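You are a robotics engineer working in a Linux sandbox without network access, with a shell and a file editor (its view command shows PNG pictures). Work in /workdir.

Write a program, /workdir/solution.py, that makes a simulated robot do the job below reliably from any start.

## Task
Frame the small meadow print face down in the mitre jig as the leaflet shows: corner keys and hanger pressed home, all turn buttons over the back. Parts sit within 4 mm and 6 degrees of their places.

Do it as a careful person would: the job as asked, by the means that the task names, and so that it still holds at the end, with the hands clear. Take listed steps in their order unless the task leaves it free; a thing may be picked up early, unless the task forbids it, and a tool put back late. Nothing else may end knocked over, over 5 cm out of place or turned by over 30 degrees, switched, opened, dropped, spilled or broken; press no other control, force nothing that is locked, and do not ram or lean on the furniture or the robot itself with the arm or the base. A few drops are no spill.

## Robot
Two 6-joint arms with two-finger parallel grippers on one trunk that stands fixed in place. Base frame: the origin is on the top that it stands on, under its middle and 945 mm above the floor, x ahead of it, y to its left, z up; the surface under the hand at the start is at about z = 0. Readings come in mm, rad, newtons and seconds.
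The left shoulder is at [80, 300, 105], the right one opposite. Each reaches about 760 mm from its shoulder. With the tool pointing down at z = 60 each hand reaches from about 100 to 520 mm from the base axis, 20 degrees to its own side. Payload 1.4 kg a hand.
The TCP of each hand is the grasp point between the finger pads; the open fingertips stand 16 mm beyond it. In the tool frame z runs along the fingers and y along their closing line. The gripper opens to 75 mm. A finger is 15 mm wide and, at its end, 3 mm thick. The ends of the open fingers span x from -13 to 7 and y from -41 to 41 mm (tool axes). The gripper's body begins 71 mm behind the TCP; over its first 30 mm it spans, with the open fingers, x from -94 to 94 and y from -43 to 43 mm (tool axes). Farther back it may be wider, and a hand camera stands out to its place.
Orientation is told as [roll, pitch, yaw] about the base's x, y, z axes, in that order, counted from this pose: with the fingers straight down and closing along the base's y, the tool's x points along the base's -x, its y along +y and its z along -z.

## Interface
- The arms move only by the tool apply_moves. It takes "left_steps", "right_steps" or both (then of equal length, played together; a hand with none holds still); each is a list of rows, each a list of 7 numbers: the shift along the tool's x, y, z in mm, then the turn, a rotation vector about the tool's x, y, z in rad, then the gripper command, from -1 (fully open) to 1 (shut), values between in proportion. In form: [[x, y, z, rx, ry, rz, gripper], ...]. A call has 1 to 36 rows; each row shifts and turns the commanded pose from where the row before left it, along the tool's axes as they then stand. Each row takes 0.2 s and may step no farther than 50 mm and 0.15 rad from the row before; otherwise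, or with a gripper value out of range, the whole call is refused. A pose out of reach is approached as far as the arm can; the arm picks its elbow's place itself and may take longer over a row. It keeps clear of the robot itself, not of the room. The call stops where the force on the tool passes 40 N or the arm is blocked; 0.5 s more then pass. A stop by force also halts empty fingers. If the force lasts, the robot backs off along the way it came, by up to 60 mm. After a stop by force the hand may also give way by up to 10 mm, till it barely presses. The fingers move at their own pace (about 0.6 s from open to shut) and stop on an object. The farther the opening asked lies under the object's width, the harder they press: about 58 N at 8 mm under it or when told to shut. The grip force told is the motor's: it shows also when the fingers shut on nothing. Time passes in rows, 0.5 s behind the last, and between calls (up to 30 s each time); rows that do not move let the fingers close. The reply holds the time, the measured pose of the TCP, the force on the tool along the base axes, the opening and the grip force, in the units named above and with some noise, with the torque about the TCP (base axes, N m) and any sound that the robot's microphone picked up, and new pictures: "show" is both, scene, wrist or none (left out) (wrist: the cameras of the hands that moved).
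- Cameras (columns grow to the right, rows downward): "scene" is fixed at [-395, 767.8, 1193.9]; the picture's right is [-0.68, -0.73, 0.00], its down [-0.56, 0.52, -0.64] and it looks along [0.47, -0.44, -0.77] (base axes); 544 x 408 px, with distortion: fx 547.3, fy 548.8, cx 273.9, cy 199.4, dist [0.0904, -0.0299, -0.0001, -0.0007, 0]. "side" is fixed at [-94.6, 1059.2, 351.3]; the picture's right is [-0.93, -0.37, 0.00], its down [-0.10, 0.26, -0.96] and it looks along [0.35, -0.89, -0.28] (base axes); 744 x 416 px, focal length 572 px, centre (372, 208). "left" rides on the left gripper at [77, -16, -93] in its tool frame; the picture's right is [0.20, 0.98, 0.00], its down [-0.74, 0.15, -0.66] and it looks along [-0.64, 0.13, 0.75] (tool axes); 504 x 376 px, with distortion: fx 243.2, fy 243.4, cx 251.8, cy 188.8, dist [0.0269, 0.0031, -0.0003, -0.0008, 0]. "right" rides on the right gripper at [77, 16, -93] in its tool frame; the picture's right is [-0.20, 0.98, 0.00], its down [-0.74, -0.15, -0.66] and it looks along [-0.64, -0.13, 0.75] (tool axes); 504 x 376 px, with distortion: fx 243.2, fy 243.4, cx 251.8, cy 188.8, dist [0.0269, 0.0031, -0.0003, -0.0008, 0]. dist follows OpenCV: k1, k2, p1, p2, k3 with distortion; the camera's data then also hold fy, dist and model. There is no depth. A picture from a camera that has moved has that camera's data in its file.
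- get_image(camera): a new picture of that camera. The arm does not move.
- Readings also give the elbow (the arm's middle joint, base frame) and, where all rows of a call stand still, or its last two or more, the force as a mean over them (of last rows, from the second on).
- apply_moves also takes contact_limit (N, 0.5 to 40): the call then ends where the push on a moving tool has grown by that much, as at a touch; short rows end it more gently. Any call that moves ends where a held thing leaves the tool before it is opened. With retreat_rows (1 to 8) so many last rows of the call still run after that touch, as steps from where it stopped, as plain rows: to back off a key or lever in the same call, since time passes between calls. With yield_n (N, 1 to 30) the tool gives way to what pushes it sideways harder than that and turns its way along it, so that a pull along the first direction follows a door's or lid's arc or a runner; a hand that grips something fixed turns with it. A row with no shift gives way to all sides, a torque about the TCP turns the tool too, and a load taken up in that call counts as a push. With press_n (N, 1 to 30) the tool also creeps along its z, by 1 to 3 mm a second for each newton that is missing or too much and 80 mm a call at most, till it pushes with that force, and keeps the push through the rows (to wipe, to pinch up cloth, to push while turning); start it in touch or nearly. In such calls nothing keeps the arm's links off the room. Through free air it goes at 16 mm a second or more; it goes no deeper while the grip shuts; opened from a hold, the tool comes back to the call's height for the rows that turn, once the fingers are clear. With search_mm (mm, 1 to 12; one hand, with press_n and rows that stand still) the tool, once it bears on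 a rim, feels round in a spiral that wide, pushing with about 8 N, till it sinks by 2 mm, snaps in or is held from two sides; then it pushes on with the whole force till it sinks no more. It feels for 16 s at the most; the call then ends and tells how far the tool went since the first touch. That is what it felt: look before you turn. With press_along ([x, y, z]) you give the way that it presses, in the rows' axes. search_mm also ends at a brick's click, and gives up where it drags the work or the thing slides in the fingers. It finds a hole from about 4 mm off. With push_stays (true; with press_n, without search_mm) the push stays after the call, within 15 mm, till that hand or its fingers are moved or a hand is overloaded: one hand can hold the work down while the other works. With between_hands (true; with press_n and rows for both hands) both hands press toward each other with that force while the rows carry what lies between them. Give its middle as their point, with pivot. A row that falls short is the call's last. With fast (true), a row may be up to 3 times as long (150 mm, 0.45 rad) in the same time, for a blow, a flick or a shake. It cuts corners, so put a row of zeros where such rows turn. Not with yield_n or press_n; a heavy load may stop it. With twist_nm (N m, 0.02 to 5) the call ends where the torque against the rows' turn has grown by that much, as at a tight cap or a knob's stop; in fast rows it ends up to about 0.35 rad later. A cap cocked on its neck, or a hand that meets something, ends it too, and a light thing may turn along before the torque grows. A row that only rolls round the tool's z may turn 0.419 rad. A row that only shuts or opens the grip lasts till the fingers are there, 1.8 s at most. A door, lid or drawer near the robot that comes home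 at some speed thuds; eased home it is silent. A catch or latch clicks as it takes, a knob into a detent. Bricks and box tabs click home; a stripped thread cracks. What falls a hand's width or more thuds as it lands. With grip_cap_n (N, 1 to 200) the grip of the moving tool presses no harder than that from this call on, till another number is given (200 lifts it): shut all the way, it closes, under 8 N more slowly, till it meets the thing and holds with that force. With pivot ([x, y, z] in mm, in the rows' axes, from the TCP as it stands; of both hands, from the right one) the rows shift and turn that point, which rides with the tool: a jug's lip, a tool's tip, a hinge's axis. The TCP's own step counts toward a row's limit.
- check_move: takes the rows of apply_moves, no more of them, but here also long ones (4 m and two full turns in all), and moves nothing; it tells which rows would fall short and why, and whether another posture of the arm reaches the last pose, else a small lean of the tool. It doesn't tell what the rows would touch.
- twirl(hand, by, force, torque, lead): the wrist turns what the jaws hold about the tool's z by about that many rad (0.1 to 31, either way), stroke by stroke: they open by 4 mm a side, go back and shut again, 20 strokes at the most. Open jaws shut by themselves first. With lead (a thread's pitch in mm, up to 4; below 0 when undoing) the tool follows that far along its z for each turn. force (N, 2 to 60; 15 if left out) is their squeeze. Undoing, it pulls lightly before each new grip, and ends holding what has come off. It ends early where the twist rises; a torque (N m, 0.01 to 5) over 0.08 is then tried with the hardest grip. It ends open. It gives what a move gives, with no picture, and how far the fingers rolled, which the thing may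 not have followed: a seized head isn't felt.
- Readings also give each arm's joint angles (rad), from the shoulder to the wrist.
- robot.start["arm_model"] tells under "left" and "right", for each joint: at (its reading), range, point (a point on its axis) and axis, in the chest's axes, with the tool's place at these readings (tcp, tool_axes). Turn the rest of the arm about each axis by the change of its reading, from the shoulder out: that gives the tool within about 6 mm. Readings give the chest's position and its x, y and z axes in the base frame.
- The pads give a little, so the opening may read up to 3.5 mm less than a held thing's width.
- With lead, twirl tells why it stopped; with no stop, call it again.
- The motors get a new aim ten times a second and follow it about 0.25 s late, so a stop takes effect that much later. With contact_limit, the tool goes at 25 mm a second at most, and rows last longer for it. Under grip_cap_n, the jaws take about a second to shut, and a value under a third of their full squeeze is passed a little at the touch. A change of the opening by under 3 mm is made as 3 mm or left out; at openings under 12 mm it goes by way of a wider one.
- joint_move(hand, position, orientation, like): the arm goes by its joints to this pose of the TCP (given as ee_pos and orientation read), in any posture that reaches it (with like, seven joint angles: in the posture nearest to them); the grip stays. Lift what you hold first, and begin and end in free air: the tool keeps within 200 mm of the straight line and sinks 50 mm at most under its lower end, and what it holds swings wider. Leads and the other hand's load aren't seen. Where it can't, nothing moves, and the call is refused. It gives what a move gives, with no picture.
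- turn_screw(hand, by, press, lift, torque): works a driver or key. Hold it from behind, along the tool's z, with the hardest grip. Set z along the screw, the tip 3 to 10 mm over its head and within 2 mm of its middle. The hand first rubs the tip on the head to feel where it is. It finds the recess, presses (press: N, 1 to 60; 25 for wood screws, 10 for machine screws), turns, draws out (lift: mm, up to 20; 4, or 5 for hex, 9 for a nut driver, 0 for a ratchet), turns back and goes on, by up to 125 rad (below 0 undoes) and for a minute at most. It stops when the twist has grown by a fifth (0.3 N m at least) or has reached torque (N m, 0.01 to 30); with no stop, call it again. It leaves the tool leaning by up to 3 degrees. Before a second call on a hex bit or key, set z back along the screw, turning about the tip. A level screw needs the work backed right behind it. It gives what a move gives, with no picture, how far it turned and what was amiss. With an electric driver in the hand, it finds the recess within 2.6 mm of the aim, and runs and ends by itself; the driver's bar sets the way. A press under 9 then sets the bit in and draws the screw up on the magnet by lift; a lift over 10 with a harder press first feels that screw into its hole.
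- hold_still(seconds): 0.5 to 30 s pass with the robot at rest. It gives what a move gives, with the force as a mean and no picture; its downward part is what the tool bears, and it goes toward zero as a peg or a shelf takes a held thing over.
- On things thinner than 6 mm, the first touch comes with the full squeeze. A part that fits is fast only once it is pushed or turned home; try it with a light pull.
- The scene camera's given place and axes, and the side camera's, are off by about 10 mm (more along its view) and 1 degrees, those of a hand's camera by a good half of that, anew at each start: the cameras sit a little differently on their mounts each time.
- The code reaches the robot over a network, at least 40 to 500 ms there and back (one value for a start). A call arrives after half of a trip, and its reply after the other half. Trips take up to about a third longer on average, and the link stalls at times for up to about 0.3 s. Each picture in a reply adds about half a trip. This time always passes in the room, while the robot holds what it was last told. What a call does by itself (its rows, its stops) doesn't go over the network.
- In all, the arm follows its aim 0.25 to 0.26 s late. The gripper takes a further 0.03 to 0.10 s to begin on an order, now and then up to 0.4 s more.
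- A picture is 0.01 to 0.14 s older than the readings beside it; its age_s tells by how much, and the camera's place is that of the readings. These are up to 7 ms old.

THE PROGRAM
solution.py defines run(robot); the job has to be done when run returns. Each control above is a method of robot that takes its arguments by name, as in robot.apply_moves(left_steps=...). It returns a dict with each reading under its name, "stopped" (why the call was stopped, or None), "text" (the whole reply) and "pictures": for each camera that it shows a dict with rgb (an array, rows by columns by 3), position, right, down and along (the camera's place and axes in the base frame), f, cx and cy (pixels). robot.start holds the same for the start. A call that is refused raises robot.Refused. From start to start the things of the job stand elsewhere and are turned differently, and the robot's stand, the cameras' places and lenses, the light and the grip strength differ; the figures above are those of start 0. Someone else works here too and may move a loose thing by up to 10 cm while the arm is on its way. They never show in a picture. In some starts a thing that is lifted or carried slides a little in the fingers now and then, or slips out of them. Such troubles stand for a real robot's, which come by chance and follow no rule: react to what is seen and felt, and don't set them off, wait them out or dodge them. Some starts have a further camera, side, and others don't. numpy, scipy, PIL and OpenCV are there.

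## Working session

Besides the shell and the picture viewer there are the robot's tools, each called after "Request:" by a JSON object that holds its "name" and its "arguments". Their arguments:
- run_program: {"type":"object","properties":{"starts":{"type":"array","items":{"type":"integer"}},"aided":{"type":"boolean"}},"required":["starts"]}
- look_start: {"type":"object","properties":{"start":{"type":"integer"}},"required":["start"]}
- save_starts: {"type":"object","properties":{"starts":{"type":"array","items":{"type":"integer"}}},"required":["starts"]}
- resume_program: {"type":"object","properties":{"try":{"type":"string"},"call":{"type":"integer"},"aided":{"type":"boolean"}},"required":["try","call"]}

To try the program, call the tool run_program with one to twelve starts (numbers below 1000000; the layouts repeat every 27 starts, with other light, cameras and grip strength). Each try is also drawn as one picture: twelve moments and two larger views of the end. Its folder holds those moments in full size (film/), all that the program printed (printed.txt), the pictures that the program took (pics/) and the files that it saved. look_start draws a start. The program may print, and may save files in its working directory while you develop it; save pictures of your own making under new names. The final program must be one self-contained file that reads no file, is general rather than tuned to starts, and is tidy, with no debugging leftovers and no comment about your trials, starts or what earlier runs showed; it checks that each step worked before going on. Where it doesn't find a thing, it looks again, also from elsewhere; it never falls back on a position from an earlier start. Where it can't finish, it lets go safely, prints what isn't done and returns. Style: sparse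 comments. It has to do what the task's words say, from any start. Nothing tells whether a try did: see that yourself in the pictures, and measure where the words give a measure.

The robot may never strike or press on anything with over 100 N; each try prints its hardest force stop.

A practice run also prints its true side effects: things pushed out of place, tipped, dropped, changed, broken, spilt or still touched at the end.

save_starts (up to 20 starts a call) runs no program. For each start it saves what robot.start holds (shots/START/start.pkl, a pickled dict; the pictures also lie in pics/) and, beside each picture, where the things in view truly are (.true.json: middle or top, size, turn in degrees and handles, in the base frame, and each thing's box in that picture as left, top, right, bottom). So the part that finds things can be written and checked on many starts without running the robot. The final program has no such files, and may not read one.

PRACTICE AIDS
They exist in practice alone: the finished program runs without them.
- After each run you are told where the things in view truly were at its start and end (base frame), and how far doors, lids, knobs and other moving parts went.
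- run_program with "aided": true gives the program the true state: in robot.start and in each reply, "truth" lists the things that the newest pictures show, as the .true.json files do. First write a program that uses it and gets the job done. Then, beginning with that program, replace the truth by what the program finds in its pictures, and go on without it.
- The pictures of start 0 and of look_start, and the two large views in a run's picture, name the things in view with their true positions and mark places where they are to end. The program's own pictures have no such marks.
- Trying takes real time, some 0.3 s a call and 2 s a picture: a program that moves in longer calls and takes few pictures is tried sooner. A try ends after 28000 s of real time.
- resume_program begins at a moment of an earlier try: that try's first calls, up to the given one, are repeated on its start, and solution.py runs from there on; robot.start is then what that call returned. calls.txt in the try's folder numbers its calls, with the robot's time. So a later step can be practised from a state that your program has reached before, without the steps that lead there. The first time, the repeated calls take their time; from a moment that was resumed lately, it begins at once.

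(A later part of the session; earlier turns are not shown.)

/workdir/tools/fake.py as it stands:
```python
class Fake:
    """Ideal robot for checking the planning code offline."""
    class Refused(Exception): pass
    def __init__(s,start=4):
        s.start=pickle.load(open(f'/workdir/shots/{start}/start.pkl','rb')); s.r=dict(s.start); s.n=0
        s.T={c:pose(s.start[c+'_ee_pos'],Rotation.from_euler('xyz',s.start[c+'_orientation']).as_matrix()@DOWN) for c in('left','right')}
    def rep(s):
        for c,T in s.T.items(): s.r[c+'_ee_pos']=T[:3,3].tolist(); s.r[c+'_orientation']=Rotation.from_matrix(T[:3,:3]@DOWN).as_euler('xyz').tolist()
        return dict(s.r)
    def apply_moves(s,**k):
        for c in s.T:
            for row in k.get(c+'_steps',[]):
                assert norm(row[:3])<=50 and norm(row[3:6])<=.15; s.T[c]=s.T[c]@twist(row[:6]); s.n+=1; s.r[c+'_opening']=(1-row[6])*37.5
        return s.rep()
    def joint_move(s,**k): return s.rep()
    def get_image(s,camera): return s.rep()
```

```bash
cd /workdir && cat src/i_frame.py src/j_sheets.py
```

```text
# ---------------------------------------------------------------- the frame

ENTERED = 1.8


class Joiner(Handler):
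    """Lays the mouldings and keys their corners."""

    def lay_moulding(self, arm, goal):
        thing = arm.load
        for offset, across in ((0, -6, 28), 1.5), ((0, -6, 15), None), ((0, -.6, 14), 1.), ((0, 0, 9), .6):
            self.bear(arm, goal @ pose(offset), across, height=2, angle=.6, tries=5)
        tool = goal @ inv(arm.hold)
        for radius, height in (3, 8), (6, 2), (10, 4), (10, 7):
            arm.wiggle(shift(z=-5) @ tool, radius, 3, shift(z=height) @ tool)
            if self.offset(arm, goal)[2] < .8:
                break
        self.let_go(arm, goal)
        self.stand_back(arm, thing)
        ends = [(x, 0, 0) for x in thing.kind.extent[:2]]
        return (abs(app(inv(goal) @ thing.T, ends) - ends) < [2, 1.6, 2.3]).all()

    def enter(self, arm, goal, height):
        """Lowers the load into a close fit that begins this high over the goal; gives the height at which it stays."""
        tool = goal @ inv(arm.hold)
        arm.dip(shift(z=height - 1) @ tool, arm.hold[:3, 3], 4.5, 2.5)
        arm.move(shift(z=-3) @ tool, 4)
        if self.offset(arm, goal)[2] > ENTERED:
            arm.wiggle(shift(z=-4) @ tool, 6, 5, shift(z=height) @ tool)
        return self.offset(arm, goal)[2]

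    def insert(self, arm, goal, height, hover, locate):
        """Sets the load into the fit that locate finds, trying beside it after a miss; gives its place."""
        self.snapped = False
        for along, across in [(0, 0), (1.3, 0), (-1.3, 0), (0, 0), (0, 1.3), (0, -1.3)] + circle(2.6, n=6):
            self.bear(arm, shift(z=height + hover) @ goal, 1.5, height=2, angle=1, tries=4)
            pic = self.check_hold(arm)
            goal, ray = locate(arm, pic, goal), (arm.T @ arm.hold)[:3, 3] - pic.T[:3, 3]
            aim = pose(app(turn(z=np.degrees(np.arctan2(ray[1], ray[0]))), (along, across, 0))) @ goal
            stay = self.enter(arm, aim, height)
            if self.snapped or stay < ENTERED:
                return aim
            if stay > height:  # an early touch: the load hangs farther along the camera's ray than it seemed
                arm.hold = inv(arm.T) @ pose(ray / ray[2] * (height - 1 - stay) * .8) @ arm.T @ arm.hold
            arm.lift(hover + 3)
        raise Failed(f'the {arm.load.kind.name} does not go in')

    def press_home(self, arm, top):
        """Pushes on a point with the shut fingertips till something snaps, unless the part stands too high to be in."""
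        tool = pose(top + [0, 0, 4], arm.T[:3, :3]) @ shift(z=-TIP)
        arm.move(shift(z=14) @ tool)
        arm.fingers(0)
        arm.move(tool)
        say('tips', tw(inv(tool) @ arm.T), arm.force)
        if arm.T[2, 3] - tool[2, 3] < 6:
            arm.settle(tool, 1, 2, 2, tries=5)
            arm.push(30)
        arm.move(shift(z=14) @ tool)

    def find_slot(self, arm, pic, goal):
        corner = goal @ shift(z=-16)
        slot = Fit([pic], KEY_SLOT.among(corner, [(KEY, arm.T @ arm.hold)]), corner, [1, 1, .2, 0, 0, .7], (4, 3, 2, 2))
        say('slot', slot.share, slot.count, tw(inv(corner) @ slot.T))
        return lying(slot.T, goal[2, 3]) if slot.share > .5 else goal

    def press_key(self, arm, goal):
        thing = arm.load
        home = shift(z=-8) @ self.insert(arm, self.find_slot(arm, arm.picture, goal), 6, 8, self.find_slot)
        top = app(home, (0, 0, 17))
        self.let_go(arm, home)
        for attempt in range(3):
            arm = self.point_at(top)[0] if attempt else arm
            if not self.snapped:
                with suppress(Short):
                    self.press_home(arm, top)
            if self.snapped:
                self.put(thing, home)
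                arm.lift(20)
                return True
            self.stand_back(arm, thing)
            say('key', tw(inv(home) @ thing.T))
            x, y, z = app(inv(home), thing.T[:3, 3])
            if np.hypot(x, y) > 2.5 or not 1.8 < z < 11:
                return norm((x, y, z)) < 2
        return False

    def lay_mouldings(self):
        self.find_rack()
        self.fit_all([(name, self.jig @ slot) for name, slot in SIDES.values()], self.lay_moulding, self.jig[:3, 3] + [0, 330, 0])

    def set_keys(self):
        near = self.jig[:3, 3] + [-40, -300, 0]
        self.search({'key': 4, 'hanger': 1}, near)
        self.fit_all([('key', self.jig @ corner @ shift(z=16)) for corner in CORNERS], self.press_key, near)


# ---------------------------------------------------------------- the sheets

class Stacker(Joiner):
    """The right hand draws each sheet from the rack and passes it to the left, which lays it in like a lid."""

    def draw(self, name):
        """Takes a sheet out of the rack; gives the grasp."""
        arm, thing = self.right, self.racked[name]
        for attempt in range(6):
            costs = {i: cost for (by, i), cost in self.grips(thing, thing.T).items()
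                     if by is arm and margin(arm.joints(shift(z=50) @ thing.T @ thing.kind.grasps[i][1])) > .02}
            if not costs:
                raise Failed(f'the {name} is out of reach')
            G = thing.kind.grasps[min(costs, key=costs.get)][1]
            say('draw', name, min(costs, key=costs.get), list(costs))
            arm.gap = OPEN
            arm.travel(shift(z=50) @ thing.T @ G)
            starts = [thing.T @ shift(z=z) for z in (0, -4, 4)]
            fit = best_fit([self.look(arm)], self.scene(thing, thing.T), starts, [.5, .7, 2, .5, 1, .2], (8, 6, 4, 3, 2), .75)
            say('racked', fit.share, fit.count, tw(inv(thing.T) @ fit.T))
            if fit.share > .55:
                self.put(thing, fit.T)
            elif attempt % 2 == 0:
                self.find_rack()
                continue
            goal = thing.T @ G
            arm.gap = 26
            arm.move(shift(z=20) @ goal)
            arm.settle(shift(z=20) @ goal, 1.5, 3, 1.5, tries=4)
            arm.move(goal, 8)
            arm.settle(goal, 1, 1, 1.5, tries=4)
            if apart(arm.T, goal)[0] < 4:
                hold = inv(arm.T) @ thing.T
                arm.fingers(0)
                say('grip', arm.opening, tw(inv(goal) @ arm.T))
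                if self.pinches(arm, thing):
                    arm.load, arm.hold = thing, squared(hold, G)
                    del self.racked[name], self.obstacles[thing]
                    arm.move(shift(z=35) @ goal, 8)
                    arm.move(self.clear_of_rack(thing) @ inv(arm.hold), 15)
                    return
                arm.fingers(26)
            arm.move(shift(z=50) @ goal)
            self.find_rack()
        raise Failed(f'the {name} could not be taken')

    def clear_of_rack(self, thing):
        """The nearest pose in a drawn sheet's own plane at which it is clear of the others."""
        arm, rack = self.right, [box(self.rack, -89, 89, -95, 95, 0, 133)]
        middle = self.rack @ pose(app(inv(self.rack), thing.T[:3, 3]))
        for back, up, pitch in sorted(itertools.product(range(0, 241, 40), (50, 100, 155, 185), (0, 12, 24, 36)), key=sum):
            T = middle @ shift(-back, 0, up) @ turn(y=-pitch) @ inv(middle) @ thing.T
            if box_gaps(moved(T, thing.kind.balls), rack).min() > 12 and \
                    min(map(margin, arm.line(T @ inv(arm.hold)))) > .02 and arm.room(T @ inv(arm.hold)) > 12:
                return T
        return shift(z=15) @ arm.T @ arm.hold

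    def pinches(self, arm, thing):
        return .4 < arm.opening < thing.kind.width + 1.5

    def meetings(self, G):
        """Poses of the right hand's sheet at which the left can take it by the grasp G, the best first."""
        giver, taker, options = self.right, self.left, []
        for _ in range(600):
            x, y, z, yaw, pitch, roll = self.random.uniform((280, -150, 200, -80, 0, 25), (380, 100, 280, -20, 40, 60))
            S = flat(x, y, z, yaw) @ turn(roll, pitch) @ pose(R=in_rack('back')[:3, :3])
            qs = [arm.joints(T @ shift(z=back)) for arm, T in ((giver, S @ inv(giver.hold)), (taker, S @ G)) for back in (0, -50)]
            if min(map(margin, qs)) > .15:
                room = min(*(arm.clearance(q, 30, other=False) for arm, q in zip((giver, giver, taker, taker), qs)),
                           ball_gap(giver.balls(qs[0], loaded=False), taker.balls(qs[2], 30)))
                options.append((min(room, 45) + 30 * min(min(map(margin, qs)), .35) - abs(y - self.jig[1, 3]) / 100, S))
        say('handover', sorted(round(o[0], 1) for o in options)[-3:])
        return [S for _, S in sorted(options, key=lambda option: -option[0])]

    def hand_over(self, G):
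        giver, taker = self.right, self.left
        thing = giver.load
        for S in self.meetings(G)[:4]:
            try:
                giver.travel(S @ inv(giver.hold))
                goal = giver.T @ giver.hold @ G
                taker.gap = 30
                taker.travel(goal @ shift(z=-50))
                taker.move(goal, 10)
                taker.settle(goal, 1, 1, 1, tries=5)
                hold = inv(taker.T) @ giver.T @ giver.hold
                taker.fingers(0)
                say('taken', taker.opening, giver.opening, tw(inv(goal) @ taker.T), taker.force, giver.force)
                if self.pinches(taker, thing):
                    break
                G = G @ shift(z=8)
            except Slipped:
                raise
            except Failed as trouble:
                say('TROUBLE', trouble)
            taker.fingers(30)
            if taker.clearance(taker.q) < 15:
                taker.move(taker.T @ shift(z=-50))
            taker.park()
        else:
            raise Failed(f'the {thing.kind.name} was not handed over')
        giver.fingers(30)
        giver.load, taker.load, taker.hold = None, thing, squared(hold, G)
        giver.move(giver.T @ shift(z=-45))

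    def hinged(self, level, angle, gap=0., height=0.):
        """Pose of a sheet that leans with its right edge on this level, so far from the rebate's wall."""
        return self.jig @ shift(0, gap - 90.5, level + height) @ turn(x=angle) @ shift(y=SHEET[1])

    def measure_sheet(self, pic):
        """Learns from the right hand's picture how the sheet sits in the left hand; tells whether it was seen."""
        arm = self.left
        if not self.pinches(arm, arm.load):
            raise Slipped(f'the {arm.load.kind.name} slipped out')
        T = arm.T @ arm.hold
        starts = [T @ shift(x, y) for y in (0, -4, 4) for x in (0, -4, 4)]
        fit = best_fit([pic], self.scene(arm.load, T), starts, [3, 3, 1.5, .7, .7, 1], (8, 6, 4, 3, 2), .92)
        if fit.share < .65:
            pads = T @ shift(*app(inv(arm.hold), (0, 0, TIP - 6))[:2])
            starts = [pads @ turn(z=a) @ shift(x, y) @ inv(pads) @ T for a in (0, -4, 4, -8, 8) for y in (0, -9, 9) for x in (0, -8, 8)]
            slid = best_fit([pic], self.scene(arm.load, T), starts, [6, 6, 2, 1, 1, 4], (16, 11, 7, 5, 3, 2), .8)
            fit = slid if slid.share > fit.share + .1 else fit
        say('sheet', fit.share, fit.count, tw(inv(T) @ fit.T))
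        if fit.share > .5:
            arm.hold = inv(arm.T) @ fit.T
        return fit.share > .5

    def lower_edge(self, level):
        """Sets the sheet's right edge down inside the rebate."""
        arm, corners = self.left, [(x, -SHEET[1], 0) for x in (-SHEET[0], SHEET[0])]
        arm.travel(self.hinged(DEPTH, 22, 8, 24) @ inv(arm.hold))
        self.measure_sheet(self.right.view(app(self.jig, (0, -50, 40)), 205, 95, 10))
        for _ in range(5):
            arm.move(self.hinged(DEPTH, 20, 6, 7) @ inv(arm.hold), 8)
            self.measure_sheet(self.look(self.right))
            for z, gap, height in (DEPTH + 3, 6, 2), (DEPTH - 3, 5.5, 1.2), ((DEPTH - 3 + level) / 2, 3.5, 2), (level, 3, 2):
                arm.settle(self.hinged(z, 20, gap) @ inv(arm.hold), .7, height, .7, app(arm.hold, np.mean(corners, 0)), 4)
                say('settled', app(inv(self.jig) @ arm.T @ arm.hold, corners).ravel())
            seen = self.measure_sheet(self.look(self.right))
            x, y, z = app(inv(self.jig) @ arm.T @ arm.hold, corners).T
            say('edge', x, y, z, arm.force)
            if seen and abs(x.mean()) < 1.5 and z.max() < max(level + 2, DEPTH - 4) and (level > LIP or y.max() < -85.3):
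                return y.mean() + 90.5
        raise Failed(f'the {arm.load.kind.name} does not enter the frame')

    def slide_off(self, level, distance):
        """Opens, slides the sheet this far to the wall, lowers it on the steepening lower finger and draws that away."""
        arm, gap = self.left, 30.
        G, rest = inv(arm.hold), shift(0, SHEET[1], arm.load.kind.width / 2 - gap / 2)
        bite = SHEET[1] - app(G, (0, 0, TIP))[1] + 2
        arm.fingers(gap)
        arm.load = None
        first, poses = (inv(self.jig) @ self.hinged(level, 20) @ rest)[2, 3], []
        for t in np.linspace(0, 1, 16)[1:]:
            z = first + ramp(t, .2, 1) * (DEPTH + 5 + bite * np.sin(rad(50)) - first)
            y = np.sqrt((2 * SHEET[1]) ** 2 - (z - level) ** 2) - 93.5 + (distance + 3) * ramp(t, .2, 0)
            poses.append(self.jig @ shift(0, y, z) @ turn(x=20 + 30 * ramp(t, .2, 1)) @ inv(rest) @ G)
        arm.follow([arm.joints(T) for T in poses])
        say('ramp', bite, tw(inv(poses[-1]) @ arm.T), app(inv(self.jig) @ arm.T, [(0, 15, 16), (0, -15, 16)]).ravel())
        arm.move(shift(y=bite * .65 + 15) @ poses[-1], 4)
        arm.move(shift(0, 55, 50) @ poses[-1])

    def post(self, pic, others=()):
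        """Fit of the post on the back, taken to lie flush in the frame."""
        starts = [self.jig @ shift(POST_AT + x, y, DEPTH) for x in (0, 5, -5) for y in (0, 5, -5)]
        fit = best_fit([pic], POST.among(starts[0], others), starts, [5, 5, 0, 0, 0, 0], (8, 5, 3, 2))
        say('post', fit.share, fit.count, tw(inv(starts[0]) @ fit.T))
        return fit.T if fit.share > .6 else None

    def lies_flat(self, name, pic):
        """A sheet that is in leaves the rebate's edges bare; the back, as brown as they, is judged by its post."""
        if name == 'back':
            T = self.post(pic)
            return T is not None and abs(app(inv(self.jig) @ T, (-POST_AT, 0, 0))[:2]).max() < 2.6
        edges = [(x, 90.5, 21) for x in range(-56, 57, 8)] + [(x, y, DEPTH) for x in (-66.2, 66.2) for y in range(-80, 81, 10)]
        bare = pic.read('solid', app(self.jig, edges))
        say('bare', (bare < .15).sum(), (bare >= .15).sum(), np.sort(bare)[:6])
        return (bare < .15).sum() < 5 and (bare >= .15).sum() > 20

    def rub(self, name, radius):
        """Drags a sheet by its left end to the right and round, with the shut fingertips, so that it drops off the rim."""
        arm, tool = self.point_at(app(self.jig, (0, 76, DEPTH + THICKNESS[name])))
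        arm.move(shift(z=-9) @ tool, 8)
        dragged = pose(-radius * self.jig[:3, 1] - 9 * UP) @ tool
        arm.move(dragged, 3)
        say('dragged', tw(inv(tool) @ arm.T), arm.force)
        arm.wiggle(shift(z=-2) @ blend(shift(z=-9) @ tool, dragged, .4), radius)
        say('rubbed', tw(inv(tool) @ arm.T), arm.force)
        arm.move(shift(z=40) @ tool)

    def seat(self, name):
        pic = self.look(self.right)
        for radius, heading in (10, 80), (14, 60), (20, 95):
            if self.lies_flat(name, pic):
                return
            self.rub(name, radius)
            pic = self.right.view(app(self.jig, (0, 0, DEPTH)), 220, heading, 10, 25)
        if not self.lies_flat(name, pic):
            raise Failed(f'the {name} does not lie flat in the frame')

    def lay_sheet(self, name, level):
        self.draw(name)
        self.hand_over(edge_grasp(name, 24, SHEET[1], -82))
        checkpoint(self, 'handed ' + name)
        self.lay_in(name, level)

    def lay_in(self, name, level):
        thing = self.left.load
        self.slide_off(level, self.lower_edge(level))
        self.put(thing, self.jig @ shift(z=level))
        thing.placed = True
        self.seat(name)
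        self.floor = level + THICKNESS[name]

    def lay_sheets(self):
        level = LIP
        for name, thickness in THICKNESS.items():
            if name in self.racked:
                self.lay_sheet(name, level)
            elif self.left.load and self.left.load.kind.name == name: self.lay_in(name, level)  # DEV
            level += thickness
```

```bash
cd /workdir && cat src/k_finish.py src/z_dev.py; cat tools/lib.py tools/ed.py
```

```text
# ---------------------------------------------------------------- buttons and hanger

class Framer(Stacker):
    """Closes the back and mounts the hanger."""

    def find_button(self, pic, pivot, expected):
        """A button's pivot and its angle from the moulding, or None if the picture does not show it."""
        starts = [pivot @ turn(z=a) for a in sorted(range(0, 111, 15), key=lambda a: abs(a - expected))]
        fit = best_fit([pic], BUTTON, starts, [1, 1, .3, 0, 0, 12], (5, 3, 2, 2))
        say('button', fit.share, fit.count, tw(inv(pivot) @ fit.T))
        if fit.share > .6 and fit.count > 15:
            angle = yaw_of(inv(pivot) @ fit.T)
            return fit.T @ turn(z=-angle), angle

    def sweep(self, pivot, angle):
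        """The arm and the grip on a button's tab that turn it farthest towards square, with the angle reached."""
        options, angles = [], np.linspace(angle, 90, 13)
        for arm, heading, pitch in itertools.product(self.arms, (0, 180), (0, 12, -12, 25)):
            G = grasp(14, 0, 4, heading, pitch)
            spare = np.minimum.accumulate([min(margin(arm.joints(shift(z=z) @ pivot @ turn(z=a) @ G)) for z in (0, 35)) for a in angles])
            n = (spare > .05).sum()
            if n > 3:
                options.append((n - abs(pitch) / 20 + min(spare[n - 1], .3), arm, G, angles[n - 1]))
        if not options:
            raise Failed('a turn button is out of reach')
        return max(options, key=lambda option: option[0])[1:]

    def turn_button(self, pivot):
        angle, seen = 0., False
        for _ in range(6):
            arm, G, end = self.sweep(pivot, angle)
            arm.gap = OPEN
            arm.travel(shift(z=32) @ pivot @ turn(z=angle) @ G)
            found = self.find_button(self.look(arm), pivot, angle) or self.find_button(arm.view(pivot[:3, 3], 150), pivot, angle)
            if not found:
                continue
            (at, now), expected = found, angle
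            angle = now
            if abs(angle - 90) < 4:
                return
            if abs(angle - expected) > 8 or apart(arm.T, shift(z=32) @ pivot @ turn(z=angle) @ G)[0] > 12:
                continue
            tool = at @ turn(z=angle) @ G
            arm.gap = 16
            arm.move(shift(z=13) @ tool)
            arm.settle(shift(z=13) @ tool, 1.5, 3, 1.5, tries=3)
            arm.move(tool, 5)
            arm.settle(tool, 1, 1, 1.5, tries=4)
            arm.fingers(0)
            say('tab', arm.name, arm.opening, angle, end, tw(inv(tool) @ arm.T), arm.force)
            if 1 < arm.opening < 5:
                arm.follow([arm.joints(at @ turn(z=a) @ G) for a in np.linspace(angle, end, int(abs(end - angle) / 5) + 2)], False)
                arm.settle(at @ turn(z=end) @ G, 2, 2, 1.2, tries=3)
                say('turned', arm.opening, tw(inv(at @ turn(z=end) @ G) @ arm.T), arm.force)
                angle = end
            arm.fingers(16)
            arm.move(shift(z=32) @ at @ turn(z=angle) @ G)
        raise Failed('a turn button could not be turned')

    def turn_buttons(self):
        for name, slot in SIDES.values():
            for x in PIVOTS[name]:
                self.turn_button(self.jig @ slot @ shift(x, 2, DEPTH))

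    def find_post(self, arm, pic, goal):
        T = self.post(pic, [(HANGER, arm.T @ arm.hold)])
        return goal if T is None else pose(T[:3, 3], goal[:3, :3])

    def press_hanger(self, arm, goal):
        thing = arm.load
        goal = self.insert(arm, self.find_post(arm, arm.picture, goal), 5.5, 24, self.find_post)
        arm.push(18)
        self.let_go(arm, goal)
        self.stand_back(arm, thing)
        say('hanger', self.snapped, tw(inv(goal) @ thing.T))
        askew = abs(yaw_of(inv(self.jig) @ thing.T))
        if not self.snapped and askew < 3 and apart(goal, thing.T)[0] < 6:
            top = app(goal, (0, 0, 9))
            arm = self.point_at(top)[0]
            self.press_home(arm, top)
            self.stand_back(arm, thing)
            say('hanger', self.snapped, tw(inv(goal) @ thing.T))
        return self.snapped

    def mount_hanger(self):
        self.fit_all([('hanger', self.jig @ shift(POST_AT, 0, DEPTH))], self.press_hanger, self.jig[:3, 3] + [-40, -300, 0])
        if any(thing.placed and abs(yaw_of(inv(self.jig) @ thing.T)) > 6 for thing in self.named('hanger')):
            raise Failed('the hanger sits askew')

    def withdraw(self, arm):
        """Sets down whatever the hand still holds and takes the hand away."""
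        if arm.load:
            drop = next(d for d in range(0, 700, 3) if arm.room(shift(z=-d) @ arm.T, skip=('low', 'unseen')) < 0)
            arm.move(shift(z=-drop) @ arm.T)
            arm.fingers(arm.load.kind.width + 20)
            arm.load = None
        if arm.clearance(arm.q, other=False) < 5:
            arm.move(arm.T @ shift(z=-45))
        arm.park()


def run(robot):
    job = Framer(robot)
    steps = {'finding the jig': job.calibrate, 'mouldings': job.lay_mouldings, 'corner keys': job.set_keys,
             'sheets': job.lay_sheets, 'turn buttons': job.turn_buttons, 'hanger': job.mount_hanger}
    try:
        for name in list(steps):
            steps[name]()
            del steps[name]
        print('The print is framed.')
    except (Failed, robot.Refused) as trouble:
        print(f'Stopped, because {trouble}. Not done: {", ".join(steps)}.')
    for arm in job.arms:
        try:
            job.withdraw(arm)
        except (Failed, robot.Refused) as trouble:
            print(f'The {arm.name} hand could not be taken away: {trouble}.')
# ---------------------------------------------------------------- development harness
import pickle, glob, os, io, traceback, time as _time
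np.set_printoptions(precision=2, suppress=True, linewidth=170)
_log = open('log.txt', 'w', buffering=1)
_S = dict(calls=0, pics=0, job=None)
def say(*a): print(f"[{_S['calls']} p{_S['pics']}]", *[round(x, 2) if isinstance(x, float) else x for x in a], file=_log)
def tw(T): return untwist(T) * [1, 1, 1, 57.3, 57.3, 57.3]
class _Proxy:
    def __init__(s, r): s.r = r; s.start = r.start; s.Refused = r.Refused
    def __getattr__(s, n):
        f = getattr(s.r, n)
        def g(**k):
            _S['calls'] += 1
            try: r = f(**k)
            except s.Refused as e:
                say('REFUSED', n, e); raise
            odd = {a: b for a, b in r.items() if b and not any(w in a for w in ('ee_pos', 'orientation', 'force', 'torque', 'opening', 'joint', 'elbow', 'chest', 'text', 'time', 'pictures', 'truth'))}
            if odd: say('ODD', n, {a: b for a, b in k.items() if 'steps' not in a}, str(odd)[:400])
            return r
        return g
_look = Arm.look
def _logged_look(self):
    pic = _look(self); _S['pics'] += 1
    if _S['pics'] > _S.get('most', 999): raise RuntimeError('too many pictures')
    d = dict(pic.data); d['rgb'] = cv2.imencode('.png', d['rgb'])[1]
    with open('pics.pkl', 'ab') as f: pickle.dump((_S['pics'], self.side, d, pic.mount, pic.opening, pic.T, self.q, self.way), f)
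    return pic
Arm.look = _logged_look
class _Keep:
    def __init__(s, data): s.data = data
class _P(pickle.Pickler):
    def persistent_id(s, o):
        if isinstance(o, _Proxy): return 'robot'
        if isinstance(o, type) and globals().get(o.__name__) is o and o.__module__ == _P.__module__: return o.__name__
        if isinstance(o, Kind): return ('kind', o.name)
def checkpoint(job, name):
    job.call('hold_still', seconds=.5)
    for a in job.arms: a.picture = _Keep(a.picture.data)
    with open(f"ck_{job.reply['time']:.1f}.pkl", 'wb') as f: _P(f).dump((job, _S['calls']))
    say('CHECKPOINT', name, 't', job.reply['time'])
def restore(robot):
    def load(p):
        u = pickle.Unpickler(open(p, 'rb')); u.persistent_load = lambda k: robot if k == 'robot' else KINDS[k[1]] if isinstance(k, tuple) else globals().get(k)
        return u.load()
    if 'FROM' in globals():
        job, n = load('/workdir/runs/' + FROM); job.call('hold_still', seconds=.5)
        for a in job.arms: a.aim, a.aim_known = a.read, False
        return job
    for p in sorted(glob.glob("/workdir/runs/*/ck_*.pkl"))[::-1]:
        if abs(float(p.split('ck_')[1][:-4]) - robot.start['time']) > 2.5: continue
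        job, n = load(p)
        if 'left_ee_pos' not in robot.start or norm(np.array(job.reply['left_ee_pos']) - robot.start['left_ee_pos']) + norm(np.array(job.reply['right_ee_pos']) - robot.start['right_ee_pos']) < 2:
            _S['calls'] = n; say('restored', p); return job
    raise RuntimeError('no checkpoint at %s' % robot.start['time'])
def dev_run(robot, cls, body):
    robot = _Proxy(robot); t = _time.time(); c = _time.process_time()
    job = restore(robot) if robot.start['time'] > 0 else cls(robot)
    _S['job'] = job
    try: body(job)
    except Exception:
        say(traceback.format_exc()); print(traceback.format_exc().strip().split(chr(10))[-1][-100:])
    say('END real', _time.time() - t, 'cpu', _time.process_time() - c)
import glob,pickle,sys,json,time
sys.path[:0]=['/workdir/tools']
for _f in sorted(glob.glob('/workdir/src/[a-y]_*.py')): exec(compile(open(_f).read(),_f,'exec'))
np.set_printoptions(precision=2, suppress=True, linewidth=170)
from show import grid
def overlay(pic,items=(),scale=2,gamma=.8,box=None,flip=True,rgb=None,text=''):
    src=np.clip(pic.im if rgb is None else rgb,0,255)
    im=cv2.resize((255*(src[:,:,::-1]/255)**gamma).astype(np.uint8),None,fx=scale,fy=scale,interpolation=cv2.INTER_CUBIC)
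    for shape,T in items:
        uv=shape.outline(pic,inv(pic.T)@T,gap=3/scale*1.5)[1] if isinstance(shape,Shape) else pic.pixels(app(T,shape))[0]
        for u in (uv+.5)*scale-.5:
            if 0<=u[0]<im.shape[1]-1 and 0<=u[1]<im.shape[0]-1: im[int(u[1]+.5),int(u[0]+.5)]=(0,255,0)
    if box is not None:
        if len(box)==2:
            c=pic.pixels(np.array([box[0]],float))[0][0]; h=box[1]; c=np.clip(c,h,pic.size-h); box=[c[0]-h,c[1]-h,c[0]+h,c[1]+h]
        b=(np.array(box)*scale).astype(int); im=im[b[1]:b[3],b[0]:b[2]]
    im=np.ascontiguousarray(im[::-1,::-1] if flip else im)
    if text: cv2.putText(im,str(text),(4,18),0,.6,(0,0,255),2)
    return im
def mapview(pic):
    m=pic.maps; return (m['blue'][...,None]*[0,0,255]+m['yellow'][...,None]*[255,255,0]+m['wood'][...,None]*[200,0,0]+m['finger'][...,None]*[0,110,0]+pic.hidden[...,None]*[40,40,40]).astype(np.float32)
def qof(r,c): return joints_for(1 if c=='left' else -1,pose(r[c+'_ee_pos'],Rotation.from_euler('xyz',r[c+'_orientation']).as_matrix()@DOWN))
def oldpics(run,cal='006_start4'):
    xs,Jg,mounts,_=pickle.load(open('/workdir/tmp/cal.pkl','rb'))[cal]; L=pickle.load(open(f'/workdir/runs/{run}/log.pkl','rb')); out={}
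    for i,r in enumerate(L):
        for c,d in r.get('pictures',{}).items():
            sd=1 if c=='left' else -1; q=qof(r,c)
            out[i]=Picture(d,mounts[sd],r[c+'_opening'],Calibration(sd,xs[sd]).pose(q,np.clip((q-qof(L[i-1],c))/.002,-1,1))@mounts[sd])
    return out,Jg
def rectify(pic,T,x0,x1,y0,y1,res,gamma=.7,ticks=5):
    X,Y=np.meshgrid(np.arange(x0,x1,res),np.arange(y1,y0,-res)); uv=pic.pixels(app(T,np.stack([X,Y,0*X],-1)))[0].astype(np.float32)
    im=cv2.remap(pic.im,uv[...,0],uv[...,1],cv2.INTER_CUBIC); im=(255*(np.clip(im[:,:,::-1],0,255)/255)**gamma).astype(np.uint8)
    if ticks:
        for x in np.arange(np.ceil(x0/ticks)*ticks,x1,ticks):
            for y in np.arange(np.ceil(y0/ticks)*ticks,y1,ticks): cv2.circle(im,(int((x-x0)/res+.5),int((y1-y)/res+.5)),2 if x==0 or y==0 else 1,(0,255,0),-1)
    return im
def shapefit(make,P,names,views,reaches=(4,3,2,2),slack=(3,3,3,2,2,2),sig=2.):
    """views: [pics,T]; make(P) must keep its edges in order."""
    P=np.array(P,float); sig=np.ones(len(P))*sig
    for reach in reaches:
        S=make(P); dE=[(make(P+e*.01).edges-S.edges)/.01 for e in np.eye(len(P))]; A=np.diag(1/sig**2); B=np.zeros(len(P)); al=[]
        for v in views:
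            v[1]=Fit(v[0],S,v[1],slack,(reach,reach)).T; T=v[1]; Js=[];Jp=[];R=[]
            for pic in v[0]:
                C=inv(pic.T)@T; X,uv,N,k=S.outline(pic,C,2.); k=S.kinds[k]
                if not len(X): continue
                ok,at=find_edges(pic,uv,N,k,reach); X,N,at=X[ok],N[ok],at[ok]
                a=S.edges[:,0]; d=S.edges[:,1]-a; t=np.clip(((X[:,None]-a)*d).sum(2)/(d*d).sum(1),0,1); i=norm(a+t[...,None]*d-X[:,None],axis=2).argmin(1); t=t[np.arange(len(i)),i][:,None]
                f=lambda C,X:((pic.project(app(C,X))-at)*N).sum(1); r=f(C,X); R.append(r)
                Jp.append(np.stack([(f(C@twist(e*1e-4),X)-r)/1e-4 for e in np.eye(6)],1)); Js.append(np.stack([(f(C,X+.01*(D[i,0]*(1-t)+D[i,1]*t))-r)/.01 for D in dE],1))
            if not R: continue
            r=np.concatenate(R); w=np.sqrt(1/(1+(r/(reach/4))**2))[:,None]; Jp=np.vstack(Jp)*w; Js=np.vstack(Js)*w; s=np.r_[slack[:3],rad(slack[3:])]+1e-6
            Hp=Jp.T@Jp+np.diag(1/s**2); K=Js.T@Jp@np.linalg.inv(Hp); A+=Js.T@Js-K@Jp.T@Js; B+=Js.T@(r*w[:,0])-K@Jp.T@(r*w[:,0]); al.append(r)
        P=P-np.linalg.solve(A,B); al=np.concatenate(al)
    print(len(al),'med',np.median(abs(al)).round(3),dict(zip(names.split(),P.round(2).tolist())),'sd',np.sqrt(np.diag(np.linalg.inv(A))).round(2))
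    return P
def rundir(run):
    import os
    return f'/workdir/runs/{run}' if os.path.isdir(f'/workdir/runs/{run}') else sorted(glob.glob(f'/workdir/runs/{run}*'))[0]
def loadpics(run):
    run=rundir(run); out={}
    class Lazy(dict):
        def __getitem__(s,i):
            n,side,d,m,o,T,q,way=dict.__getitem__(s,i); d=dict(d); d['rgb']=cv2.imdecode(d['rgb'],1); p=Picture(d,m,o,T); p.side,p.q,p.way,p.data=side,q,way,d; return p
    out=Lazy()
    with open(run+'/pics.pkl','rb') as f:
        while True:
            try: x=pickle.load(f); out[x[0]]=x
            except EOFError: return out
def loadjob(run,k=-1):
    p=sorted(glob.glob(rundir(run)+'/ck_*.pkl'),key=lambda p:float(p.split('ck_')[1][:-4]))[k]
    u=pickle.Unpickler(open(p,'rb')); u.persistent_load=lambda k:KINDS[k[1]] if isinstance(k,tuple) else globals().get(k); return u.load()[0]
def sheet(run,idx,scale=.8,cols=4,gamma=.8,out='/workdir/tmp/a.png'):
    P=loadpics(run); grid([overlay(P[i],scale=scale,gamma=gamma,text=i) for i in idx if i in P],cols,out)
def truth(start):
    out=[]
    for f in glob.glob(f'/workdir/shots/{start if start<30 else start%27}/pics/*.true.json'):
        t=json.load(open(f))
        for x in (t if isinstance(t,list) else t['things']):
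            k=x.get('centre')
            if not any(y['name']==x['name'] and y.get('centre')==k for y in out): out.append(x)
    return out
def rehide(p,job):
    a=job.left if p.side>0 else job.right
    for x in job.arms: x.load=None
    p.hide(a.balls(p.q)[-14:]); return p
def near_truth(t,start):
    c=app(t.T,(np.mean(t.kind.extent[:2]),0,0)); b=min((x for x in truth(start) if 'size' in x),key=lambda x:norm(np.array(x['centre'][:2])-c[:2]))
    return b['name'],(c[:2]-b['centre'][:2]).round(1),round(wrap(yaw_of(t.T)-b['yaw']),1)
class _Keep: pass
say=lambda *a:None
tw=lambda T: (untwist(T)*[1,1,1,57.3,57.3,57.3]).round(2)
checkpoint=say
def edgeview(p,shape,T,reach,box,scale=4,gamma=.6):
    X,uv,N,k=shape.outline(p,inv(p.T)@T); ok,at=find_edges(p,uv,N,shape.kinds[k],reach)
    im=overlay(p,[],scale=scale,gamma=gamma,flip=False)
    for u,a,o in zip(uv,at,ok):
        u=((u+.5)*scale).astype(int); a=((a+.5)*scale).astype(int)
        cv2.circle(im,tuple(u),1,(0,255,0) if o else (255,0,255),-1)
        if o: cv2.line(im,tuple(u),tuple(a),(0,0,255),1)
    b=np.array(box)*scale
    return np.ascontiguousarray(im[b[1]:b[3],b[0]:b[2]][::-1,::-1])
def sub(f,a,b,n=1):
    f='/workdir/src/'+f if '/' not in f else f
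    s=open(f).read(); assert s.count(a)>=1,(f,a); assert n==0 or s.count(a)==n,(f,a,s.count(a)); open(f,'w').write(s.replace(a,b))
def between(f,a,b,new):
    """replaces from a (inclusive) up to b (exclusive; None: the end)"""
    f='/workdir/src/'+f if '/' not in f else f
    s=open(f).read(); assert s.count(a)==1,(f,a,s.count(a)); i=s.index(a); j=len(s) if b is None else s.index(b,i+1); open(f,'w').write(s[:i]+new+s[j:])
```

```bash
cd /workdir && cat tmp/v6.py dev/x35.py; rm -f tmp/a.png; python tmp/v6.py; ls runs | tail -20
```

```text
exec(open('/workdir/tools/lib.py').read())
P=loadpics('035_start42'); H=pickle.load(open('runs/035_start42/hand.pkl','rb'))
def show(k,scale=2,extra=None):
    n,T,op,q,B=H[k]; p=P[n]
    if extra is not None: B=np.vstack([moved(T,extra(op)),B[-14:]])
    im=overlay(p,scale=scale,gamma=.55,flip=False)
    D=p.ray(np.stack(np.meshgrid((np.arange(im.shape[1])+.5)/scale-.5,(np.arange(im.shape[0])+.5)/scale-.5),-1))
    m=covered(D,moved(inv(p.T),B[B[:,3]>3])).astype(np.uint8)
    cv2.drawContours(im,cv2.findContours(m,cv2.RETR_LIST,cv2.CHAIN_APPROX_NONE)[0],-1,(0,255,0),1)
    for u in p.pixels(B[B[:,3]<=3][:,:3])[0]: cv2.circle(im,tuple(((u+.5)*scale).astype(int)),1,(0,0,255),-1)
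    im=np.ascontiguousarray(im[::-1,::-1][100:,200:-130]); cv2.putText(im,str(k),(4,18),0,.6,(0,0,255),2); return im
if __name__=='__main__': grid([show(k) for k in range(len(H))],3,'/workdir/tmp/a.png')
def body(job):
    job.calibrate()
    L, R = job.left, job.right
    out = []
    for gap, heading, pitch, roll, view in ((35, -90, 35, 0, (90, 30)), (35, 0, 20, 0, (90, 30)), (35, -45, 60, 0, (90, 45)), (75, -90, 35, 0, (90, 45)), (35, -90, 88, 0, (90, 60)), (35, -20, 30, -50, (90, 45)), (0, -135, 30, 0, (70, 40))):
        try:
            T = downward((330, 90, 190), heading, pitch, roll) @ shift(z=70)
            T = shift(z=max(0, 160 - T[2, 3])) @ T
            L.gap = gap
            R.park(); L.travel(T); L.fingers(gap)
            target = app(L.T, (-35, 0, -85))
            for dist in 230, 280, 330:
                V = R.viewpoint(target, dist, view[0], view[1], 0, 20)
                if margin(R.joints(V)) > .03 and R.room(V, other=True) > 25: break
            else:
                say('no view'); continue
            R.go(R.joints(V)); R.look()
            out.append((_S['pics'], L.T, L.opening, L.q, L.balls(L.q, loaded=False)))
        except Failed as e: say('TROUBLE', e)
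    pickle.dump(out, open('hand.pkl', 'wb'))
def run(robot): dev_run(robot, Framer, body)
029_start25
029_start3
029_start6
029_start7
029_start8
029_start9
030_start13
031_start13
032_start6
033_start6
034_start1
034_start27
034_start29
034_start37
034_start41
034_start42
034_start43
034_start6
034_start8
035_start42
```

View /workdir/tmp/a.png

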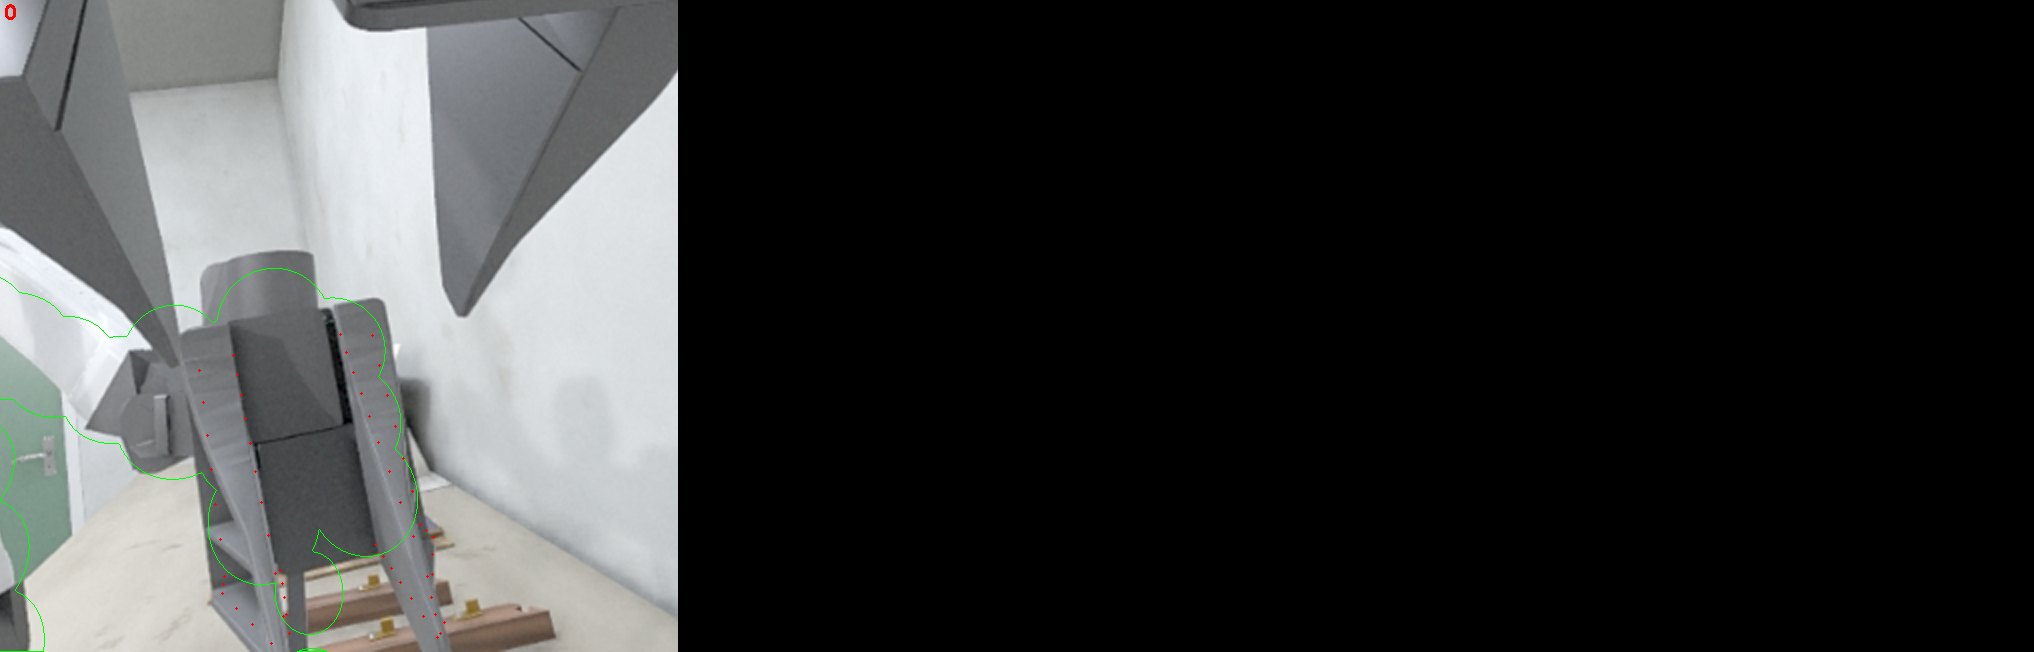

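```bash
cd /workdir && for s in 27 42; do echo == $s; grep -n -E "TROUBLE|plan key|CHECKPOINT|Failed|draw|key \[|ODD" runs/034_start$s/log.txt | cut -c1-220; done; cat tmp/t_plan.py
```

```text
== 27
2:[70 p19] CHECKPOINT calibrate t 132.0
6:[91 p26] TROUBLE the short is gone
70:[238 p45] CHECKPOINT lay_mouldings t 438.9
71:[248 p48] plan key [250.21 -56.41   0.  ] 6.61 left 5 [374.35 215.29  28.  ] 135.2 True
91:[288 p52] ODD apply_moves {} {'heard': 'snap'}
93:[291 p52] plan key [ 130.5  -183.37    0.  ] 15.87 right 5 [300.3   59.93  17.1 ] 30.2 False
101:[314 p55] plan key [300.57  58.09  17.1 ] 5.93 left 6 [375.05  15.09  28.  ] 45.2 True
122:[347 p59] ODD apply_moves {} {'heard': 'snap'}
124:[350 p59] plan key [118.82   2.68   0.  ] 18.9 left 60 [299.91 169.92  17.1 ] 60.2 False
135:[371 p63] plan key [300.26 169.32  17.1 ] 5.89 left 5 [225.15 214.76  28.  ] 45.2 True
154:[407 p67] ODD apply_moves {} {'heard': 'snap'}
156:[410 p67] plan key [ 328.98 -236.2     0.  ] 11.71 right 8 [225.85  14.56  28.  ] 135.2 True
159:[424 p69] TROUBLE the key was missed
160:[427 p70] plan key [ 327.79 -236.98    0.  ] 17.45 right 8 [225.85  14.56  28.  ] 135.2 True
185:[468 p76] key [ 0.19 -1.47  1.04  0.9   0.1  -0.88]
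186:[469 p76] CHECKPOINT set_keys t 770.7
187:[469 p76] draw glazing 10 [4, 5, 10, 11, 12, 17, 18, 19, 24, 25, 26, 27]
197:    self.draw(name)
199:  File "solution.py", line 1758, in draw
209:    raise Failed(f'the {self.name} arm has no room at its goal')
210:<run_path>.Failed: the right arm has no room at its goal
223:    self.draw(name)
225:  File "solution.py", line 1758, in draw
235:    raise Failed(f'the {self.name} arm has no room at its goal')
236:<run_path>.Failed: the right arm has no room at its goal
== 42
2:[68 p19] CHECKPOINT calibrate t 128.6
66:[225 p41] CHECKPOINT lay_mouldings t 404.0
68:[231 p43] plan key [ 294.91 -341.06    0.  ] 6.14 right 1 [375.17  15.39  28.  ] -45.1 True
88:[280 p47] ODD apply_moves {} {'heard': 'snap'}
90:[283 p47] plan key [ 306.09 -490.06    0.  ] 6.94 right 6 [ 374.81 -184.81   28.  ] 44.9 True
107:[330 p51] ODD apply_moves {} {'heard': 'snap'}
109:[333 p51] plan key [ 332.1 -413.2    0. ] 10.78 right 8 [225.97  15.65  28.  ] -135.1 True
114:[347 p53] TROUBLE the key was missed
115:[350 p54] plan key [ 227.86 -223.77    0.  ] 14.42 right 3 [225.97  15.65  28.  ] 44.9 True
145:[407 p60] key [-0.03  2.45  0.63 -1.16 -0.35  0.17]
146:[407 p60] TROUBLE not home
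147:[407 p60] plan key [ 331.46 -412.55    0.  ] 18.88 right 60 [ 300.29 -139.58   17.1 ] 179.9 False
159:[434 p65] plan key [ 300.48 -140.78   17.1 ] 5.4 right 0 [ 225.61 -184.55   28.  ] -45.1 True
178:[478 p69] ODD apply_moves {} {'heard': 'snap'}
180:[481 p69] TROUBLE no way [('key', array([225.72,  16.25,  20.63]))]
209:    raise Failed('not found: ' + ', '.join(name for name, n in wanted.items() if len(self.named(name)) < n))
210:<run_path>.Failed: not found: key
226:    raise Failed('not found: ' + ', '.join(name for name, n in wanted.items() if len(self.named(name)) < n))
227:<run_path>.Failed: not found: key
exec(open('/workdir/tools/lib.py').read()); exec(open('/workdir/tools/fake.py').read())
def setup(s):
    j=Framer(Fake(s)); tr=truth(s)
    sheets=[x for x in tr if x['name']=='foam filler sheet']
    Jy=-85 if sheets and sheets[0]['centre'][1]<-320 else 115
    j.set_jig(flat(300,Jy,12)); j.set_leaflet(j.jig@shift(135,45 if s==13 else 0,-12),212); j.obstacles['low']=box(np.eye(4),0,640,-700,750,0,30)
    j.racked={n:Thing(KINDS[n],None) for n in THICKNESS}
    f=sheets[0]; j.set_rack(flat(f['centre'][0],f['centre'][1],0,wrap(f['yaw'],180)))
    for x in tr:
        n=x['name']
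        if 'walnut moulding' in n and x['centre'][1]<560+Jy+85:
            k=KINDS[n.split()[0]]; j.put(Thing(k,None),flat(*x['centre'][:2],0,x['yaw']))
        elif n=='dovetail key': j.put(Thing(KINDS['key'],None),flat(*x['centre'][:2],0,x['yaw']-45))
        elif n=='press-on hanger': j.put(Thing(KINDS['hanger'],None),flat(*x['centre'][:2],0,x['yaw']+90)@shift(-9.4))
    return j
def sim(j,goals):
    n=0; txt=''
    while goals:
        t=time.time(); found=j.next_carry(goals,Counter())
        if not found: return txt+' NOWAY %s'%[(t.kind.name,t.T[:2,3].round(),round(yaw_of(t.T))) for t in j.named(*[g[0] for g in goals]) if not t.placed]
        k,thing,((arm,i),T,last)=found; j.put(thing,T); n+=1; txt+=arm.name[0].upper() if last else arm.name[0]
        if time.time()-t>6: txt+='(%d s)'%(time.time()-t)
        if last: thing.placed=True; del goals[k]
        if n>16: return txt+' LOOP'
    return txt
if __name__=='__main__':
  for s in map(int,sys.argv[1:]):
    j=setup(s); c=Counter(t.kind.name for t in j.things)
    out=[s,j.jig[1,3],[c[k] for k in('short','long','key','hanger')]]
    if c['short']==2==c['long']: out.append(sim(j,[(name,j.jig@slot) for name,slot in SIDES.values()]))
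    else:
        for t in j.named(*LENGTHS): j.forget(t)
        for name,slot in SIDES.values(): t=Thing(KINDS[name],None); j.put(t,j.jig@slot); t.placed=True
    out.append(sim(j,[('key',j.jig@c_@shift(z=16)) for c_ in CORNERS[:c['key']]]))
    lv=LIP
    for name,th in THICKNESS.items():
        t=j.racked[name]; g=[i for (by,i) in j.grips(t,t.T) if by is j.right and margin(by.joints(shift(z=50)@t.T@t.kind.grasps[i][1]))>.02]
        out.append(len(g)); del j.racked[name]; j.put(t,j.jig@shift(z=lv)); t.placed=True; lv+=th; j.floor=lv
    if c['hanger']: out.append(sim(j,[('hanger',j.jig@shift(POST_AT,0,DEPTH))]))
    print(*out,flush=True)
```

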